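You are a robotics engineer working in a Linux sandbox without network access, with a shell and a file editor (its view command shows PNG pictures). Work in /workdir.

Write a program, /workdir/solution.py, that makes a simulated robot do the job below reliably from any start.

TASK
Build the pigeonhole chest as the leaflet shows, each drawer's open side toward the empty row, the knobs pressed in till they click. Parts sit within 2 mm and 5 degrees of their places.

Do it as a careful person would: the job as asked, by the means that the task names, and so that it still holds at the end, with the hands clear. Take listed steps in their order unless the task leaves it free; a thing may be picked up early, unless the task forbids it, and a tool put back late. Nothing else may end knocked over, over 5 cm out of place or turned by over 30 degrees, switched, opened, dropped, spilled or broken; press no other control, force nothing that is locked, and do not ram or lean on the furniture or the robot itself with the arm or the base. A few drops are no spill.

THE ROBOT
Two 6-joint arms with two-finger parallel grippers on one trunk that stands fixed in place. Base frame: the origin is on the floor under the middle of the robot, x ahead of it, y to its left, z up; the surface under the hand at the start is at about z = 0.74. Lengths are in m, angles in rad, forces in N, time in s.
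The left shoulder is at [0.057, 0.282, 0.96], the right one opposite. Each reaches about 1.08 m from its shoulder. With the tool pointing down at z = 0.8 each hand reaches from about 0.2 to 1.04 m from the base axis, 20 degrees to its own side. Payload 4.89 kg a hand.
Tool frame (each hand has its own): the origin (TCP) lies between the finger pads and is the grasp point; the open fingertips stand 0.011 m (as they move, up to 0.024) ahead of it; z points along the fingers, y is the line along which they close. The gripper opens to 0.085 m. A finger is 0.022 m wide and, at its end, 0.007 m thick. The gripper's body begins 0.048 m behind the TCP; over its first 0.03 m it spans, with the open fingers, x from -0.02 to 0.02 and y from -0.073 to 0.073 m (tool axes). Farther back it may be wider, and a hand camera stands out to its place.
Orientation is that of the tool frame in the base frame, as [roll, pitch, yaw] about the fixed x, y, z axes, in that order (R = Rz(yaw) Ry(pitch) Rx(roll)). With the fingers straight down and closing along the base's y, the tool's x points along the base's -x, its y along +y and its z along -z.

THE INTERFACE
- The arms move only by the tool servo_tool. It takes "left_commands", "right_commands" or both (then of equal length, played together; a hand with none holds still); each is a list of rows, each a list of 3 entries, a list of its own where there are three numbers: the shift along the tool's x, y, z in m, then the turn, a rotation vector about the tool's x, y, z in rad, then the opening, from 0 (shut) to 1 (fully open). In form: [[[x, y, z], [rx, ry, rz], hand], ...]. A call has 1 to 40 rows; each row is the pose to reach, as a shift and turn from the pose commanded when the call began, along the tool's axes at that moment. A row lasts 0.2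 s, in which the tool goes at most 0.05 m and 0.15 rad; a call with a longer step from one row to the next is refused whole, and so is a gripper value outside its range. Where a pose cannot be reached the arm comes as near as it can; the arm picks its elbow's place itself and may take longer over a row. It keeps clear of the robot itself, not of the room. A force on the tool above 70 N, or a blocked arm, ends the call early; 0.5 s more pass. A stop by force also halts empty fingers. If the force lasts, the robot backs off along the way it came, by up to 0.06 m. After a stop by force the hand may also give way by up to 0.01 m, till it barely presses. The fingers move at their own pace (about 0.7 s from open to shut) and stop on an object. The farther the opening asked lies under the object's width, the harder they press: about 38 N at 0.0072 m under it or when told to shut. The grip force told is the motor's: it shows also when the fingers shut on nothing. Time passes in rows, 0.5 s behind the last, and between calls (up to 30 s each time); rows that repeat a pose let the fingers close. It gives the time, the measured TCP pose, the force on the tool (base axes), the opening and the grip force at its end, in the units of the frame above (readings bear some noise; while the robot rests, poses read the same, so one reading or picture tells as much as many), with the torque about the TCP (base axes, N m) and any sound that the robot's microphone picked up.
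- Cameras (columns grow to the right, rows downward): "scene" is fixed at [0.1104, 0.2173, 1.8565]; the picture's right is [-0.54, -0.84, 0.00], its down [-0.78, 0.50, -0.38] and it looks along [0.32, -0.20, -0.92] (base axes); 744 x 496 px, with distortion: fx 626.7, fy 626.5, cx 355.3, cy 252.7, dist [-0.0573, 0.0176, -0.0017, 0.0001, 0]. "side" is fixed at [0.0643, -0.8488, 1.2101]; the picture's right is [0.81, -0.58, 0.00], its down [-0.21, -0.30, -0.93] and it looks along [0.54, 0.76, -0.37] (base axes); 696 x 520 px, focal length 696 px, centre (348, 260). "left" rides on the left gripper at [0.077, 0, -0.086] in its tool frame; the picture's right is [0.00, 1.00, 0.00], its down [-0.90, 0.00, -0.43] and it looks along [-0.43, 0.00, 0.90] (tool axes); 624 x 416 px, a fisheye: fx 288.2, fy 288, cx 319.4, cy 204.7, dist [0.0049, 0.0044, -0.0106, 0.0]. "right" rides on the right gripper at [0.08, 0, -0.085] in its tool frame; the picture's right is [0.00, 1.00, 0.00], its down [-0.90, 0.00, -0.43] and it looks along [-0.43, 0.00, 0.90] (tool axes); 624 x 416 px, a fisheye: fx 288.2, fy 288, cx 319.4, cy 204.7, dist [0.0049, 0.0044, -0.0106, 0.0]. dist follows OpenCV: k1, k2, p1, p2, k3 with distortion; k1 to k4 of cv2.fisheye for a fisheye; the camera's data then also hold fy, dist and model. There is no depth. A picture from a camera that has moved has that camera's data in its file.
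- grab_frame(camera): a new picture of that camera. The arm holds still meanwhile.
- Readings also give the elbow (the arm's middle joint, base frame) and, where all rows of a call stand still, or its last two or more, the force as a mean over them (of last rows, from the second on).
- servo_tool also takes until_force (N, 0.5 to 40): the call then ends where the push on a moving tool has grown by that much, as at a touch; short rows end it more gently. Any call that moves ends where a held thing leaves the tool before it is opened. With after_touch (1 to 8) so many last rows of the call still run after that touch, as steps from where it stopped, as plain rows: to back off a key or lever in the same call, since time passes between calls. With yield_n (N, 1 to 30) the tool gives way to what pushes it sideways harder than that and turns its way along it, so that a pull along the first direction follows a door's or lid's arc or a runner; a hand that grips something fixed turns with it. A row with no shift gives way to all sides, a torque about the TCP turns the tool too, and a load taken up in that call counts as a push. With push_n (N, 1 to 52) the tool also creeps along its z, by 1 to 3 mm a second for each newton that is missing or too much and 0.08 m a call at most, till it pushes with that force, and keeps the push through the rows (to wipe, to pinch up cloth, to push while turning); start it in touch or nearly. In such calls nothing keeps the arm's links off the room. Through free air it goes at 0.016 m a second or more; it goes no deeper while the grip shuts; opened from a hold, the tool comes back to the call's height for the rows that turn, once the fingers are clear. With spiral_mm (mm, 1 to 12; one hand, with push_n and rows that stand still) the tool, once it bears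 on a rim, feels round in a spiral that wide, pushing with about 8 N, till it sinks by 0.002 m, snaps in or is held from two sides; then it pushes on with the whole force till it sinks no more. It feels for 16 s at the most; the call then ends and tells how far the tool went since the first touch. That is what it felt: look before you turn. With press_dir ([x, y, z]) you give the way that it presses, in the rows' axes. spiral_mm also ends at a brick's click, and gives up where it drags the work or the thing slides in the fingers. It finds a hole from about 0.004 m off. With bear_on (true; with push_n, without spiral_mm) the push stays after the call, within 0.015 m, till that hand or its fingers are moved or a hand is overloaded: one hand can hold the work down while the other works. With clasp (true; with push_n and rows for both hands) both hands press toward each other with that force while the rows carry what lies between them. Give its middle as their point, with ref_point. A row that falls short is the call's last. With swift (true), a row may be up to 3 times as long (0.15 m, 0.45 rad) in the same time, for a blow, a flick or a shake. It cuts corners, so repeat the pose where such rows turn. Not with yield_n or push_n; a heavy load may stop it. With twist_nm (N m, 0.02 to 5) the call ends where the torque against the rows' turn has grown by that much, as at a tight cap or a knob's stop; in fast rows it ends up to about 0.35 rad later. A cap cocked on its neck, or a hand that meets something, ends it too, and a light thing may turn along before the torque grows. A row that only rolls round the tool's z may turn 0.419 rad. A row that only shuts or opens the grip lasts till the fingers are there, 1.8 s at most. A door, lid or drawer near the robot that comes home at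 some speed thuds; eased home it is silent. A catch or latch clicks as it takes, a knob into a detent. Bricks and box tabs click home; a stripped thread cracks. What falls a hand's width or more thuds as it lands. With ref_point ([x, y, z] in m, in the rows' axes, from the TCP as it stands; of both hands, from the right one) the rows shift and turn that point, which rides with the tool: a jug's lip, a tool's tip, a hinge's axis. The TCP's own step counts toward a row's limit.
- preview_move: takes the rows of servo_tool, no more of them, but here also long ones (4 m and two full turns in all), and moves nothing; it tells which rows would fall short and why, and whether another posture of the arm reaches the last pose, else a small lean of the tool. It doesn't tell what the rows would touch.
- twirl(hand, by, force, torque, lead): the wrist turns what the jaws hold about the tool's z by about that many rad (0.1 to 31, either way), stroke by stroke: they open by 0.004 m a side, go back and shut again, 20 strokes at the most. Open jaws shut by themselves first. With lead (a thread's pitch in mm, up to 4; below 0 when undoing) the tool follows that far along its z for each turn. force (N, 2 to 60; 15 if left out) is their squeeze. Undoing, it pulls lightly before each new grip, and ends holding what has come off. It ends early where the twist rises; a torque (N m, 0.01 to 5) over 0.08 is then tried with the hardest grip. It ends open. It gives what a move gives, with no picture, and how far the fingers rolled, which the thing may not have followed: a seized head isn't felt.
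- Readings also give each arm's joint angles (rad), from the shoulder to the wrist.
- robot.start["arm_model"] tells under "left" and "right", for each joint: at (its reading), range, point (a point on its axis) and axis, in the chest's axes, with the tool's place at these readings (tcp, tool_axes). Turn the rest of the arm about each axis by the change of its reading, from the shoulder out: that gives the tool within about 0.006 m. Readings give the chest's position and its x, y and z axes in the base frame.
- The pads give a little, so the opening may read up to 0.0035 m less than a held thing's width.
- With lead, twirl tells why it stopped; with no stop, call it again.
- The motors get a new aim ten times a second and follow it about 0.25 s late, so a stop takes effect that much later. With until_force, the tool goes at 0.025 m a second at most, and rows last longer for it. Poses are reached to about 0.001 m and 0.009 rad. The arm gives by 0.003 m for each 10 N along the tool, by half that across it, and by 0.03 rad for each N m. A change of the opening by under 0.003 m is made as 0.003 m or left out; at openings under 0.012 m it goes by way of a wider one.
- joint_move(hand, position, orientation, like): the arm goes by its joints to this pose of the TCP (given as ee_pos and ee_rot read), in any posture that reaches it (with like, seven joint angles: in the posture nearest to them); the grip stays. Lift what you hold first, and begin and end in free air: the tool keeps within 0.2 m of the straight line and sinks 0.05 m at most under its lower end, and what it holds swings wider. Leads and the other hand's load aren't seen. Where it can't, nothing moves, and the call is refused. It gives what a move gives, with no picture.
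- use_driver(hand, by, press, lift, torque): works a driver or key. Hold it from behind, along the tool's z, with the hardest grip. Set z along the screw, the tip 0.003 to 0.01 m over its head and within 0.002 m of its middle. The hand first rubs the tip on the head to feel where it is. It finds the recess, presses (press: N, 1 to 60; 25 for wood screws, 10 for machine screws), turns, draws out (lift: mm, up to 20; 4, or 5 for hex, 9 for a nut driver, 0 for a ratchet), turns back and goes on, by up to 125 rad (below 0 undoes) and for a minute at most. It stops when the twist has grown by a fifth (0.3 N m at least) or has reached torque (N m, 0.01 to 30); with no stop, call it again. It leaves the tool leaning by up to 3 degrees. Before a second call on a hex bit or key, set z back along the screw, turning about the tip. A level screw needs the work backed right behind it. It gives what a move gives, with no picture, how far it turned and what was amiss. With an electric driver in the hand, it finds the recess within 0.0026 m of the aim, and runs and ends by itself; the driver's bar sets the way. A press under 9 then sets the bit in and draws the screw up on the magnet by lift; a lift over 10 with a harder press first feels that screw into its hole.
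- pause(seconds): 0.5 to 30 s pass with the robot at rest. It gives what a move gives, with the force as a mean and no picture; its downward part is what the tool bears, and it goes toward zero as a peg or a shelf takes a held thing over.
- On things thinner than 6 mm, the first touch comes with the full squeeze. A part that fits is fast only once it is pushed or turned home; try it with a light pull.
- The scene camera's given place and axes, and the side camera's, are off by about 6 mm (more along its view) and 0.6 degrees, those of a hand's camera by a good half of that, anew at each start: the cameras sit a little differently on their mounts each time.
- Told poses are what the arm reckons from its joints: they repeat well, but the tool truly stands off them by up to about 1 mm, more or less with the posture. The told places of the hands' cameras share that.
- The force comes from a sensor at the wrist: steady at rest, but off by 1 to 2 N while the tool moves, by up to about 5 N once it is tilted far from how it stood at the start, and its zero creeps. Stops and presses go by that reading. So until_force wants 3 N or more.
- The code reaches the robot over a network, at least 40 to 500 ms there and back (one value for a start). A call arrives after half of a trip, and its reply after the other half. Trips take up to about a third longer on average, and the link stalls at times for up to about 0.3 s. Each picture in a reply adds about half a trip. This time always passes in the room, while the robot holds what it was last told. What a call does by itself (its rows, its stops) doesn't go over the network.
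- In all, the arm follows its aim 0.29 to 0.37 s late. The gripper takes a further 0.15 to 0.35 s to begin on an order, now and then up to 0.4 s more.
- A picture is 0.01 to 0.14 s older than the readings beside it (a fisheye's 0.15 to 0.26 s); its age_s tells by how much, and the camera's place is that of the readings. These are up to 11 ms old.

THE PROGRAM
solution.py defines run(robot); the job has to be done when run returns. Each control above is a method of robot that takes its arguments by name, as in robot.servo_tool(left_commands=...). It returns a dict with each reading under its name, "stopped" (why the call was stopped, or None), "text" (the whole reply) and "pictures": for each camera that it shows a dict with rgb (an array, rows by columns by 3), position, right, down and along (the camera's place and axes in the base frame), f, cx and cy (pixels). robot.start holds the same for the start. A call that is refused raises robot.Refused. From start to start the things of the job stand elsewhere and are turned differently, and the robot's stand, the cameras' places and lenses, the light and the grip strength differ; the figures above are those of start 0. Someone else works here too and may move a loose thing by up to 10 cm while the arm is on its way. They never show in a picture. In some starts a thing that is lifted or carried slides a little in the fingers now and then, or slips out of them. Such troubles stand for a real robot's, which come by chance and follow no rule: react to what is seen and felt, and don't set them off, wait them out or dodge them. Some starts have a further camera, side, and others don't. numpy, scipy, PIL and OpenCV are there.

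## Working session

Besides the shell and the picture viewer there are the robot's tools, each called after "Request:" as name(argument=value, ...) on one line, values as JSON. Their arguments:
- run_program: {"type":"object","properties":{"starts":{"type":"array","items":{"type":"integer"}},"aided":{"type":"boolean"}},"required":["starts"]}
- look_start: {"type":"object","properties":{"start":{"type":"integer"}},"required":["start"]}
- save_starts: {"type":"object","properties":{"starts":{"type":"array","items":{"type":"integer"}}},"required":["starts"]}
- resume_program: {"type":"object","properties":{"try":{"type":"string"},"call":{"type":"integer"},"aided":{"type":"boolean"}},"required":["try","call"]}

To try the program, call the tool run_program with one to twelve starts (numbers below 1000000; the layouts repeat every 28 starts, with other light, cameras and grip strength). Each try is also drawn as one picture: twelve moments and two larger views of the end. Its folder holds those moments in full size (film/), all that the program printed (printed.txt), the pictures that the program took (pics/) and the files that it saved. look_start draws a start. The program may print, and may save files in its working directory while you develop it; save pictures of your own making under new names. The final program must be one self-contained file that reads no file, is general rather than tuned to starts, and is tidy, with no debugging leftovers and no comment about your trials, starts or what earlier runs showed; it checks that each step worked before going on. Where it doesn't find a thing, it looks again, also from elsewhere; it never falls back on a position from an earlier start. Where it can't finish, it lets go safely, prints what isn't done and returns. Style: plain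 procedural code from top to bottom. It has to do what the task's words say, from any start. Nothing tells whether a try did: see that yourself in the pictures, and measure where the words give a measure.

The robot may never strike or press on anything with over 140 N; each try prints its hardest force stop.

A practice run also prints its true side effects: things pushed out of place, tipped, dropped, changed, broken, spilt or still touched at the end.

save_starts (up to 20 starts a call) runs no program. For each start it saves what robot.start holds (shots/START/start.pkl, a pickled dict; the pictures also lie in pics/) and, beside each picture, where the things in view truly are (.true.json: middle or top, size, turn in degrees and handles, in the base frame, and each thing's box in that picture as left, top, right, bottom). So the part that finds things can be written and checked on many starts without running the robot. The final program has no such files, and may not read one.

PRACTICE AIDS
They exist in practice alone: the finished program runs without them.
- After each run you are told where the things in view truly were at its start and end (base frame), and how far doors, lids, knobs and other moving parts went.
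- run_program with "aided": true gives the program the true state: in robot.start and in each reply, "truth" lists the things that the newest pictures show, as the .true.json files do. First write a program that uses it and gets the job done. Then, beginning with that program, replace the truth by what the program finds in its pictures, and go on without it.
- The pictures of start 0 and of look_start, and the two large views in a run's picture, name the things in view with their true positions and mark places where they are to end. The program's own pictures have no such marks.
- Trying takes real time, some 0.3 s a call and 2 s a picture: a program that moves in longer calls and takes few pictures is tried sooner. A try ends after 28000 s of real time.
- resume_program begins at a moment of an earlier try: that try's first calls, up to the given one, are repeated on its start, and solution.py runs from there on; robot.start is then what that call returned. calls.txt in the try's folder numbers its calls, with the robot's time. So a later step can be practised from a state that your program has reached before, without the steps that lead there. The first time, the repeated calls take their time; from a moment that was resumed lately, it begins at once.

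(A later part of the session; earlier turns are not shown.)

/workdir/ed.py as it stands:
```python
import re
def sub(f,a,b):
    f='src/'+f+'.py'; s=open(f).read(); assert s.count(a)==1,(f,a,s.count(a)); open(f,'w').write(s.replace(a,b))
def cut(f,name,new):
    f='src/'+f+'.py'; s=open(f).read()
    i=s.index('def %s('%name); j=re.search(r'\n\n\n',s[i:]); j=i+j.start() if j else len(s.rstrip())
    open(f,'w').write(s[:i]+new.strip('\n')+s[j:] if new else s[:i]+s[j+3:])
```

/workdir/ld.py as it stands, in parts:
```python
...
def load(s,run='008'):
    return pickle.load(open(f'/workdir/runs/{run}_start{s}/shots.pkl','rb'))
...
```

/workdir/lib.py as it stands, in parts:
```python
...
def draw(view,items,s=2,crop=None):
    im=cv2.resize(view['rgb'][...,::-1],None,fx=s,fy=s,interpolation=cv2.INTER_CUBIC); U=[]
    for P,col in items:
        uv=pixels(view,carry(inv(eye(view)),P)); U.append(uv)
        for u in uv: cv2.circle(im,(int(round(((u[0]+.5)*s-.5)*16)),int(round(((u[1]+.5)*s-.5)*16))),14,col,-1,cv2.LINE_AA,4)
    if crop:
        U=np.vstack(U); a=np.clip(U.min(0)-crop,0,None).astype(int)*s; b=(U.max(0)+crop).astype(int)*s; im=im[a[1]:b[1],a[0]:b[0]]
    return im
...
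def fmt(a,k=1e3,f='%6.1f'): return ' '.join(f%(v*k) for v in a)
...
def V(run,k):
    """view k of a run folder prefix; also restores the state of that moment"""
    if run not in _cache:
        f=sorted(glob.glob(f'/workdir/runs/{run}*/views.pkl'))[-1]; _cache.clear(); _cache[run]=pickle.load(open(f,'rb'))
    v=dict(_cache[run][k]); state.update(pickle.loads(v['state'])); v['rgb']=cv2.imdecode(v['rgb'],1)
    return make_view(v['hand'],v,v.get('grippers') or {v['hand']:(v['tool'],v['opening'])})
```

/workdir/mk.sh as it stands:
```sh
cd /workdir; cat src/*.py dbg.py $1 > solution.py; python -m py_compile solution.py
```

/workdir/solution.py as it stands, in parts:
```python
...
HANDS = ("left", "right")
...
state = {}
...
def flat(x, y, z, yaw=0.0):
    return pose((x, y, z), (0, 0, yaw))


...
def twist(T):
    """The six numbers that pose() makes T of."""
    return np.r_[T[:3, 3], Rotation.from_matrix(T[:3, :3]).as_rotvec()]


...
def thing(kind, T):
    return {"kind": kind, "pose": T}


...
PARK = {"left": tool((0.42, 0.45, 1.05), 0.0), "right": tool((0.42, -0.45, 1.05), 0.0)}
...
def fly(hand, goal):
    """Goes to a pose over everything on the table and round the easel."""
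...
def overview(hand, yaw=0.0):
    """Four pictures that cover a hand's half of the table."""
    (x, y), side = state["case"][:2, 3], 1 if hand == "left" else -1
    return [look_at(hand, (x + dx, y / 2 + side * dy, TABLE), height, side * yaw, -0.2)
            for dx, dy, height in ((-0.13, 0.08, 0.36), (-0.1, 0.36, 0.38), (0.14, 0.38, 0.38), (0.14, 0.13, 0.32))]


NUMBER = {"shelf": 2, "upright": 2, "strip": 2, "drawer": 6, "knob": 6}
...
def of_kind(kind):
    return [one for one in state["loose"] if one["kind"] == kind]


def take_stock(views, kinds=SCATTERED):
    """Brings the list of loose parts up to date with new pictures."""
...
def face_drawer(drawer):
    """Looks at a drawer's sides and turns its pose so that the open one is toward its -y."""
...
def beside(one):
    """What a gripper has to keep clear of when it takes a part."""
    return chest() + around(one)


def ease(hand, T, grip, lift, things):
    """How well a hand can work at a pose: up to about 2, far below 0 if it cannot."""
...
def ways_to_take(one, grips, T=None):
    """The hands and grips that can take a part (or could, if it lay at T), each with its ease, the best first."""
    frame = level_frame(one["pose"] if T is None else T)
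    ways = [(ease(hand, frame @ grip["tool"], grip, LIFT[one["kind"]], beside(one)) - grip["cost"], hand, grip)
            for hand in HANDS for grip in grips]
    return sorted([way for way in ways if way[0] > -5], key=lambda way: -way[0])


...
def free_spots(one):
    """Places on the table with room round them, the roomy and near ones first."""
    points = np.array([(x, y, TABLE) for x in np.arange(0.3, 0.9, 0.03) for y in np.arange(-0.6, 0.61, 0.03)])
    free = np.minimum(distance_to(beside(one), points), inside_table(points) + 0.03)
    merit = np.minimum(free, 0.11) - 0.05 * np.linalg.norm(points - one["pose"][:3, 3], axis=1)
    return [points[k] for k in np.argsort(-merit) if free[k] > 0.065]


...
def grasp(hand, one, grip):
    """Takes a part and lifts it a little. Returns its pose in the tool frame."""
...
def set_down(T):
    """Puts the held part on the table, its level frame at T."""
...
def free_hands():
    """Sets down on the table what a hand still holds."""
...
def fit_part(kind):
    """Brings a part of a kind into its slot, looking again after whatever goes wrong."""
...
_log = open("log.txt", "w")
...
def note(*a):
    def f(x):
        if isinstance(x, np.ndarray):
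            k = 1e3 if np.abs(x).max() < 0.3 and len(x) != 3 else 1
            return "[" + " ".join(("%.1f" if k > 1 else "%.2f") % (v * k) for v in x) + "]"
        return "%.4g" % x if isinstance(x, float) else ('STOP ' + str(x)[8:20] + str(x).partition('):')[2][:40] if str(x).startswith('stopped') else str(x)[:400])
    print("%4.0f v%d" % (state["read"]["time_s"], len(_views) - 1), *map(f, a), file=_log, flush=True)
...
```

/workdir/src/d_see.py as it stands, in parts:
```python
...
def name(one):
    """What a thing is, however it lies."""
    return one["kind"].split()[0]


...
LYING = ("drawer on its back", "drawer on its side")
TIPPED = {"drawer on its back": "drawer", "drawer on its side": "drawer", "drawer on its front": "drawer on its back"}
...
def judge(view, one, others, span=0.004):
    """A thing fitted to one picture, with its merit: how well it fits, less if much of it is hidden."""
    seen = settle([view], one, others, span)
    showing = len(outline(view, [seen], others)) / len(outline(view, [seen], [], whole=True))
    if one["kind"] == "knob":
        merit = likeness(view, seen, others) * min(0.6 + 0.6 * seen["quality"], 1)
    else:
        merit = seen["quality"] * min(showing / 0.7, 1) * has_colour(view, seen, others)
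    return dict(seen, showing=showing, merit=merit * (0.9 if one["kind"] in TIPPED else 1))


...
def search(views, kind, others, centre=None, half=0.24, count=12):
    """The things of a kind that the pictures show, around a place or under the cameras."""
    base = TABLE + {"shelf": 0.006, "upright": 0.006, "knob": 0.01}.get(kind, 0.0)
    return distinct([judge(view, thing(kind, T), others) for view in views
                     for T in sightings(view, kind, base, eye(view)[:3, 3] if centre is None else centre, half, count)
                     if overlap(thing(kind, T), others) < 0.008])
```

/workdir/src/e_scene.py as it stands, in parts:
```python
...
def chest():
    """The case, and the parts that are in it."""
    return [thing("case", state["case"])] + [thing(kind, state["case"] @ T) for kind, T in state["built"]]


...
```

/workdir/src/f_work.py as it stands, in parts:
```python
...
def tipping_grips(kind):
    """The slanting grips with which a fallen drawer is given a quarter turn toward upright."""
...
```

```bash
cd /workdir && ls *.py | tr '\n' ' '; ls runs/016_start85; head -5 runs/016_start85/calls.txt; grep -n "PLAN\|PRESSED" runs/016_start85/log.txt | cut -c1-100 | head -24; grep -c grab runs/016_start85/calls.txt; nproc; free -g | head -2
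```

```text
ba.py ba2.py ba3.py col.py crop.py dbg.py dev.py ds.py e1.py ed.py exp1.py exp2.py exp3.py kin.py ld.py lib.py solution.py st1.py t1.py t10.py t11.py t12.py t13.py t14.py t15.py t16.py t17.py t18.py t19.py t2.py t20.py t21.py t22.py t23.py t24.py t25.py t3.py t4.py t5.py t6.py t7.py t8.py t9.py calls.txt
film
film.png
log.txt
pics
printed.txt
solution.py
views.pkl
1 3.2 s servo_tool
2 6.4 s servo_tool
3 6.6 s grab_frame
4 10.5 s servo_tool
5 10.7 s grab_frame
4:  84 v17 PLAN shelf left 3.945 [0.66 0.22 0.75 -0.00 0.00 -1.57] [-0.00 0.00 0.07 0.00 3.14 0.00]
33: 180 v28 PRESSED shelf 0 -0.763 
34: 182 v28 PLAN shelf left 3.949 [0.70 0.22 0.75 -0.00 0.00 -1.57] [-0.00 0.00 0.07 0.00 3.14 0.00]
53: 247 v35 PRESSED shelf 0 -0.763 
54: 249 v35 PLAN upright left 3.969 [0.74 0.22 0.75 -0.00 0.00 -1.57] [-0.00 0.00 0.07 0.00 3.14 0.0
71: 316 v42 PRESSED upright 0 -0.663 
72: 317 v42 PLAN upright left 3.972 [0.78 0.22 0.75 -0.00 0.00 -1.57] [-0.00 0.00 0.07 0.00 3.14 0.0
95: 385 v51 PRESSED upright 0 -0.763 
96: 386 v51 PLAN strip right 4.004 [0.46 0.08 0.74 -0.00 -0.00 1.54] [-0.00 0.00 0.03 0.00 3.14 0.00
113: 445 v58 PRESSED strip 0 0.03701 
114: 446 v58 PLAN strip left 3.737 [0.50 -0.28 0.74 0.00 -0.00 -1.43] [0.02 0.00 0.03 0.00 3.14 0.00
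131: 505 v65 PRESSED strip 0 -0.263 
133: 517 v66 PLAN drawer right 3.745 [0.58 -0.37 0.74 0.00 0.00 1.50] [-0.00 0.00 0.07 2.22 2.22 -0.
150: 581 v73 PRESSED drawer 0 0.03701 
152: 592 v74 PLAN drawer right 4.11 [0.63 -0.48 0.74 0.00 0.00 -2.47] [-0.00 -0.00 0.07 -2.22 2.22 0
171: 649 v81 PRESSED drawer 0 -0.06299 
173: 659 v82 PLAN drawer right 4.103 [0.74 -0.23 0.74 -0.00 0.00 -1.43] [-0.00 -0.00 0.07 -2.22 2.22
196: 714 v89 PRESSED drawer 0 -0.163 
198: 725 v90 PLAN drawer right 3.917 [0.59 -0.24 0.74 0.00 -0.00 0.56] [-0.00 -0.00 0.07 -2.22 2.22 
225: 790 v99 PRESSED drawer 0 0.03701 
227: 801 v100 PLAN drawer right 4.008 [0.70 -0.39 0.74 -0.00 -0.00 -0.19] [-0.00 -0.00 0.07 -2.22 2.
244: 858 v107 PRESSED drawer 0 -0.06299 
246: 870 v108 PLAN drawer right 3.995 [0.75 -0.50 0.74 -0.00 -0.00 -0.29] [-0.00 -0.00 0.07 -2.22 2.
267: 931 v115 PRESSED drawer 0 -0.163 
180
2
               total        used        free      shared  buff/cache   available
Mem:               3           0           3           0           0           3
```

```bash
cd /workdir && cat > rs.py <<'EOF'
"""python rs.py RUN VIEW scenario.py : builds solution.py that resumes from that view"""
import sys,pickle,glob,os
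run,k,sc=sys.argv[1],int(sys.argv[2]),sys.argv[3]
d=sorted(glob.glob(f'runs/{run}*/views.pkl'))[-1]
v=pickle.load(open(d,'rb'))[k]
calls=[l.split()[0] for l in open(os.path.dirname(d)+'/calls.txt') if 'grab_frame' in l]
open('_res.py','w').write('''
_STATE=%r
def build():
    robot=state["robot"]
    state.update(_pk.loads(_STATE)); state.setdefault("failed",[]); state["robot"]=robot
    scenario()
    while state["to do"]:
        if len(state["to do"]) == NUMBER["knob"]:
            if globals().get("STOP_AT_KNOBS"): return
            take_stock(overview("right") + overview("left"), ["knob"])
        fit_part(state["to do"][0][0])
        state["to do"].pop(0)
def run(robot):
    state.update(robot=robot, read=robot.pause(seconds=0.5), heard="")
    try:
        try:
            build(); note("DONE")
        except (GiveUp, robot.Refused) as reason:
            note("GIVEUP", reason); free_hands()
        for hand in HANDS: fly(hand, PARK[hand])
    except Exception:
        note("CRASH"); _tb.print_exc(file=_log); _log.flush(); print("CRASH")
    finally:
        _pk.dump(_views, open("views.pkl", "wb"))
''' % v['state'] + open(sc).read())
os.system('sh mk.sh _res.py'); print('call',calls[k])
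EOF
cat > sc_topple.py <<'EOF'
STOP_AT_KNOBS=True
def scenario():
    for one,kind in zip(of_kind("drawer"),("drawer on its side","drawer on its back")):
        g=tipping_grips(kind)
        grips=[dict(x,tool=flat(0,0,0,a)@x["put"],put=x["tool"]) for x in g for a in (0,np.pi)]
        if kind=="drawer on its side":
            if not one.get("faced"): face_drawer(one)
        for _,hand,grip in ways_to_take(one,grips,beside(one))[:1]:
            spot=free_spots(one)[0]
            T=max([flat(*spot,y) for y in np.arange(12)*np.pi/6],key=lambda T:ease(hand,T@grip["put"],grip,0.03,beside(one)))
            note("TOPPLE",kind,hand,twist(T))
            grasp(hand,one,grip); set_down(T@grip["put"])
            one=thing(kind,T@flat(0,0,0,np.pi*(kind=="drawer on its back"))); state["loose"].append(one)
        if kind=="drawer on its back":
            one["pose"]=T
            grips=[dict(x,tool=flat(0,0,0,np.pi)@x["tool"]) for x in g]
            for _,hand,grip in ways_to_take(one,grips,beside(one))[:1]:
                T=max([flat(*spot,y) for y in np.arange(12)*np.pi/6],key=lambda T:ease(hand,T@grip["put"],grip,0.03,beside(one)))
                note("TOPPLE2",kind,hand,twist(T))
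                grasp(hand,one,grip); set_down(T@grip["put"])
    state["loose"]=[o for o in state["loose"] if name(o)!="drawer"]
    note("TOPPLED")
EOF
python rs.py 016_start85 100 sc_topple.py
```

```text
call 310
```

Request:
resume_program(try="016_start85", call=310)

```text
start 85: the program ran to its end; ended at 1287 s after 154 calls; force stops 0; side effects: none; picture: runs/017_start85/film.png
truly, at the start (base frame, m): pigeonhole case middle [0.675, -0.05, 0.782], turned -90.0 degrees; slotted shelf middle [0.66, 0.22, 0.781], turned -90.0 degrees; slotted shelf middle [0.7, 0.22, 0.781], turned -90.0 degrees; slotted upright middle [0.74, 0.22, 0.781], turned -90.0 degrees; slotted upright middle [0.78, 0.22, 0.781], turned -90.0 degrees; small drawer middle [0.587, -0.239, 0.775], turned 32.0 degrees; small drawer middle [0.578, -0.374, 0.775], turned 86.0 degrees; small drawer middle [0.63, -0.484, 0.775], turned -141.0 degrees; small drawer middle [0.697, -0.389, 0.775], turned -11.0 degrees; small drawer middle [0.745, -0.506, 0.775], turned -17.0 degrees; small drawer middle [0.745, -0.235, 0.775], turned -82.0 degrees; edge strip middle [0.458, 0.084, 0.745], turned 88.0 degrees; edge strip middle [0.501, -0.281, 0.745], turned -82.0 degrees; maple knob middle [0.617, 0.192, 0.75], turned 124.0 degrees; maple knob middle [0.522, -0.132, 0.75], turned 3.0 degrees; maple knob middle [0.54, 0.099, 0.75], turned 35.0 degrees
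truly, at the end (base frame, m): pigeonhole case middle [0.675, -0.05, 0.782], turned -90.0 degrees; slotted shelf middle [0.703, -0.05, 0.781], turned -90.0 degrees; slotted shelf middle [0.646, -0.05, 0.781], turned -90.0 degrees; slotted upright middle [0.675, -0.081, 0.781], turned 0.0 degrees; slotted upright middle [0.675, -0.019, 0.781], turned 0.0 degrees; small drawer middle [0.675, 0.012, 0.781], turned -90.0 degrees; small drawer middle [0.731, 0.011, 0.781], turned -90.0 degrees; small drawer middle [0.731, -0.05, 0.781], turned -90.0 degrees; small drawer middle [0.674, -0.05, 0.781], turned -90.0 degrees; small drawer middle [0.674, -0.112, 0.781], turned -90.0 degrees; small drawer middle [0.731, -0.112, 0.781], turned -90.0 degrees; edge strip middle [0.765, -0.05, 0.821], turned 90.0 degrees; edge strip middle [0.585, -0.05, 0.821], turned -90.0 degrees; maple knob middle [0.617, 0.192, 0.75], turned 124.0 degrees; maple knob middle [0.522, -0.132, 0.75], turned 3.0 degrees; maple knob middle [0.54, 0.099, 0.75], turned 35.0 degrees
```

```bash
cd /workdir && grep -v "in hand\| case\|off \[" runs/017_start85/log.txt | cut -c1-200
```

```text
 804 v0 openness 1 True 0.9099 1.5640208
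 804 v0 TOPPLE drawer on its side right [0.66 -0.36 0.74 0.00 0.00 -0.52]
 810 v1 hover drawer 0.8346 0.8346 1 [-0.2 0.7 -0.3 0.0 0.0 -1.2]
 816 v1 closed 0.0489 40.4 [-1.50 1.20 1.10]
 832 v1 TOPPLE drawer on its back right [0.75 -0.51 0.74 0.00 0.00 2.62]
 837 v2 hover drawer 0.8942 0.8942 1 [-0.1 -0.6 0.1 -0.1 0.0 3.6]
 844 v2 closed 0.0547 40.3 [-3.70 -0.30 0.10]
 860 v2 TOPPLE2 drawer on its back right [0.75 -0.51 0.74 -0.00 -0.00 -2.09]
 865 v3 hover drawer on its back 0.7284 0.6556 1 [0.4 -0.1 -0.0 -0.1 -0.0 -2.0]
 872 v3 closed 0.0552 40.9 [-1.40 -0.10 0.30]
 887 v3 TOPPLED
 887 v3 MISHAP no such part is in sight
 891 v4 stock drawer 2
 891 v4 stock knob 6 0.84(533,96) 0.72(514,-133) 0.69(810,64) 0.64(522,-44) 0.52(559,350)
 937 v12 stock drawer 2 0.85 side(660,-360) 0.78 front(750,-510) 0.36(600,-171)
 937 v12 stock knob 6 1.00(514,-132) 0.98(560,350) 0.96(809,65) 0.96(522,-43) 0.89(534,93) 0.53(622,185)
 937 v12 relocate drawer on its side right [0.66 -0.36 0.74 -0.00 -0.00 -0.51] [0.03 0.00 0.05 -0.00 -2.34 -0.00] [0.66 -0.36 0.74 0.00 0.00 1.57]
 972 v13 hover drawer on its side 0.6404 0.5763 1 [0.5 0.2 -0.0 0.0 -0.0 -4.7]
 979 v13 closed 0.0489 40.6 [-1.20 1.00 -0.10]
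1001 v14 stock drawer 2 0.79(661,-360) 0.78 front(750,-510)
1011 v15 openness 1 True 0.9458 0.14269386
1011 v15 PLAN drawer right 3.757 [0.66 -0.36 0.74 0.00 0.00 1.57] [-0.00 0.00 0.06 2.22 2.22 -0.00]
1015 v16 hover drawer 0.8047 0.8047 1 [0.1 -0.5 -0.0 0.1 0.1 -3.0]
1022 v16 closed 0.0547 40.5 [-0.40 1.10 2.60]
1051 v20 jiggled [-0.60 1.60 0.50] [-0.21 -0.10 0.00]
1054 v22 OFF drawer [1.6 -0.5 62.9 -0.4 -19.9 4.7] [0.0 -1.0 0.5 -16.1 -0.7 3.3] 62.5
1059 v22 down drawer 34.02 [0.00 1.20 0.90]
1076 v22 PRESSED drawer 0 -0.06299 
1077 v22 relocate drawer on its front right [0.75 -0.51 0.74 -0.00 0.00 -0.53] [0.01 0.00 0.07 -0.00 -2.54 -0.00] [0.75 -0.51 0.74 0.00 0.00 2.09]
1088 v23 hover drawer on its front 0.6516 0.5864 1 [-0.2 0.4 -0.2 0.0 0.0 -0.5]
1096 v23 closed 0.0552 39.9 [-0.40 -0.10 0.20]
1120 v24 stock drawer 1 0.66 front(744,-505)
1120 v24 relocate drawer on its front right [0.74 -0.51 0.74 0.00 -0.00 0.53] [0.01 0.00 0.07 -0.00 -2.54 -0.00] [0.75 -0.51 0.74 0.00 0.00 2.09]
1132 v25 hover drawer on its front 0.7388 0.6649 1 [3.0 -4.9 -0.1 0.0 0.0 -3.9]
1137 v25 MISHAP something is in the way
1150 v28 stock drawer 1 0.60 back(751,-510)
1150 v28 stock knob 6 1.00(514,-132) 0.98(560,350) 0.96(809,65) 0.96(522,-43) 0.74(533,96) 0.53(622,185)
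1150 v28 relocate drawer on its back right [0.75 -0.51 0.74 0.00 -0.00 2.10] [0.03 -0.00 0.04 -2.89 0.00 1.22] [0.75 -0.51 0.74 0.00 0.00 1.05]
1184 v29 hover drawer on its back 0.8826 0.7944 1 [0.5 -0.0 -0.3 0.2 -0.5 0.5]
1190 v29 closed 0.0547 40.2 [0.70 2.40 1.50]
1210 v30 stock drawer 1 0.74(749,-509)
1220 v31 openness -1 True 0.9621 1.9123328
1220 v31 PLAN drawer right 4.123 [0.75 -0.51 0.74 0.00 0.00 -2.10] [-0.00 -0.00 0.06 -2.22 2.22 0.00]
1223 v32 hover drawer 0.9818 0.9818 1 [0.1 0.4 0.0 0.2 -0.0 1.2]
1230 v32 closed 0.0547 40.6 [-0.10 1.10 0.90]
1256 v36 jiggled [-1.10 0.90 0.40] [-0.10 -0.16 0.00]
1258 v38 OFF drawer [-0.2 0.4 61.1 3.7 11.0 1.6] [0.0 -0.7 0.3 -6.5 0.6 2.0] 62.19
1263 v38 down drawer 34.81 [-0.30 1.10 0.30]
1275 v38 PRESSED drawer 0 -0.163 
1276 v38 DONE
```

View /workdir/runs/017_start85/film.png

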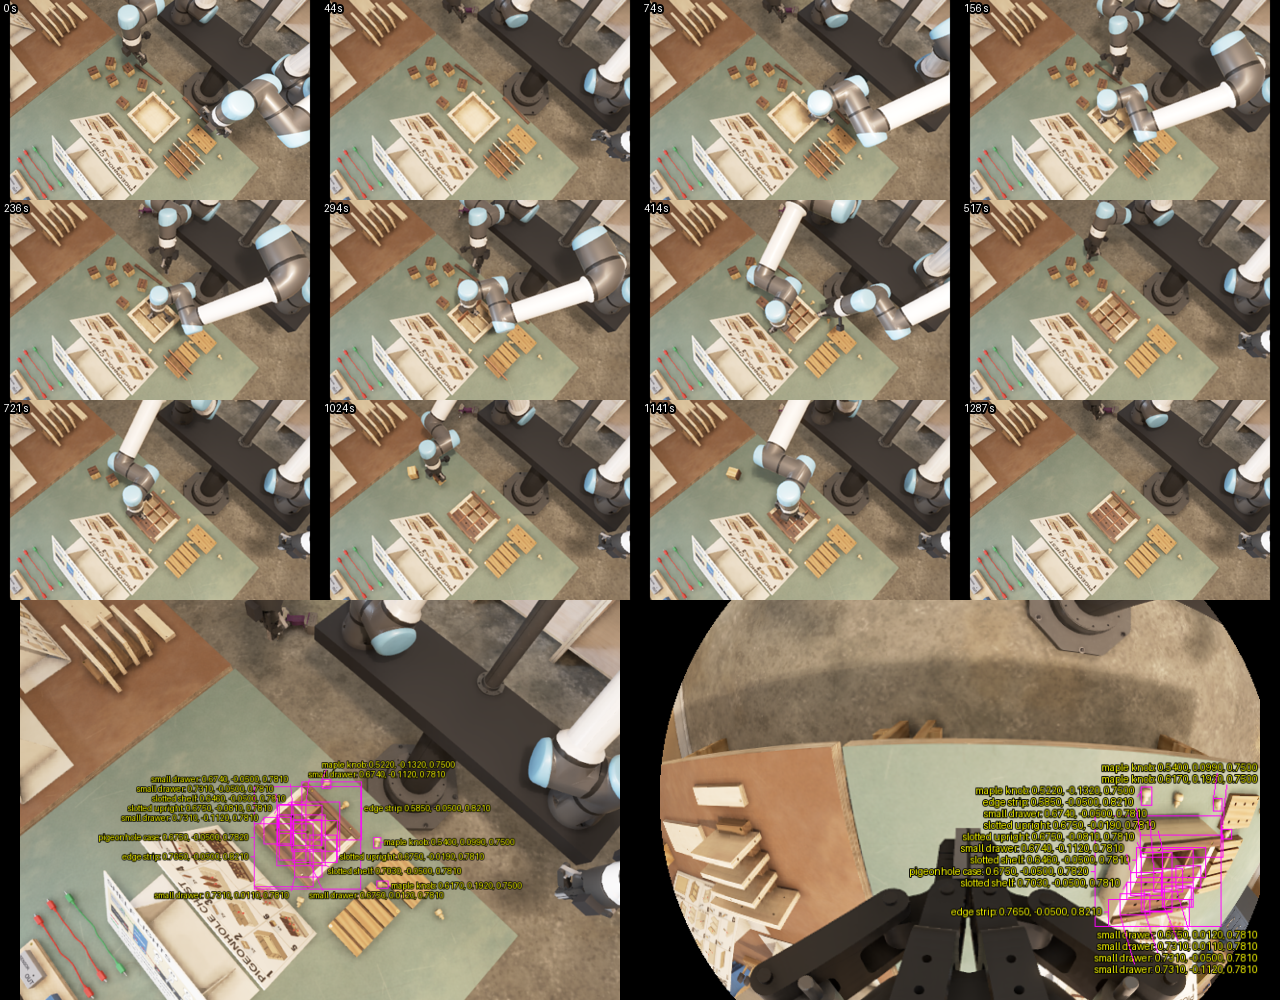

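```bash
cd /workdir && cat > t26.py <<'EOF'
from lib import *
ims=[]
for k in (24,25,27,28):
    v=V('017_start85',k); c=np.array([0.75,-0.51,0.74]); oth=chest()+state['fixed']
    for kind in ['drawer']+list(TIPPED):
        f=search([v],kind,oth,c,0.04,6)
        print(k,kind,[(round(o['merit'],2),round(o['quality'],2),fmt(twist(o['pose'])[[0,1,5]])) for o in f])
    ims.append(cv2.resize(draw(v,[(np.array([c+(x,y,z) for x in(-.05,.05) for y in (-.05,.05) for z in (0,.06)]),(0,255,0))],3,10),(480,440)))
cv2.imwrite('v/a.png',np.hstack(ims))
EOF
python t26.py
```

```text
24 drawer []
24 drawer on its back [(np.float64(0.61), 0.68, ' 750.0 -509.4 2099.1')]
24 drawer on its side [(np.float64(0.52), 0.58, ' 747.6 -511.5 2098.8')]
24 drawer on its front [(np.float64(0.66), 0.73, ' 743.9 -505.2  529.5')]
25 drawer []
25 drawer on its back [(np.float64(0.66), 0.73, ' 750.2 -509.2 2095.8')]
25 drawer on its side [(np.float64(0.43), 0.47, ' 749.0 -511.5 2099.4')]
25 drawer on its front [(np.float64(0.67), 0.74, ' 748.9 -507.8  525.5')]
27 drawer []
27 drawer on its back [(np.float64(0.6), 0.67, ' 750.5 -509.7 2096.1')]
27 drawer on its side [(np.float64(0.49), 0.55, ' 748.1 -510.5 2100.3')]
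27 drawer on its front [(np.float64(0.46), 0.51, ' 745.3 -506.5 2095.7')]
28 drawer []
28 drawer on its back [(np.float64(0.51), 0.57, ' 750.2 -509.4 2104.9')]
28 drawer on its side [(np.float64(0.42), 0.46, ' 747.3 -512.2 2100.5')]
28 drawer on its front [(np.float64(0.54), 0.6, ' 747.2 -513.9  526.4')]
```

View /workdir/v/a.png

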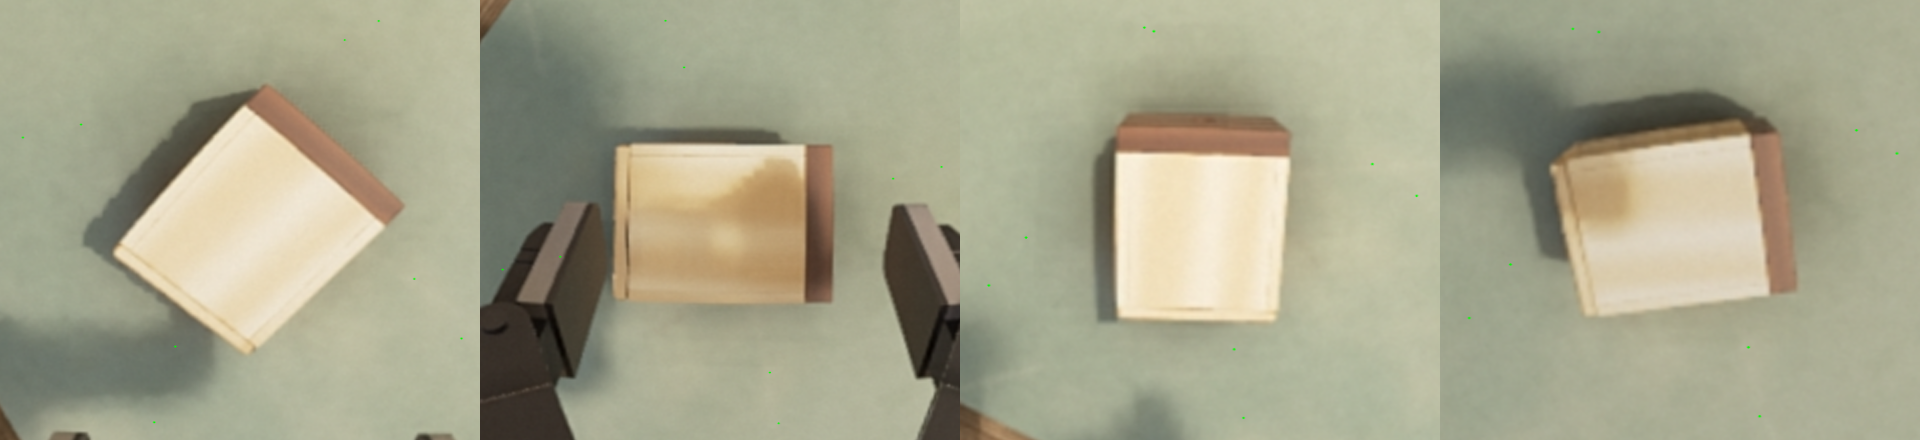

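```bash
cd /workdir && python - <<'EOF'
from ed import *
sub('d_see','''merit=merit * (0.9 if one["kind"] in TIPPED else 1))''','''merit=merit * (0.9 if one["kind"] in LYING else 0.75 if one["kind"] in TIPPED else 1))''')
EOF
sh mk.sh
```

```text
(no output)
```

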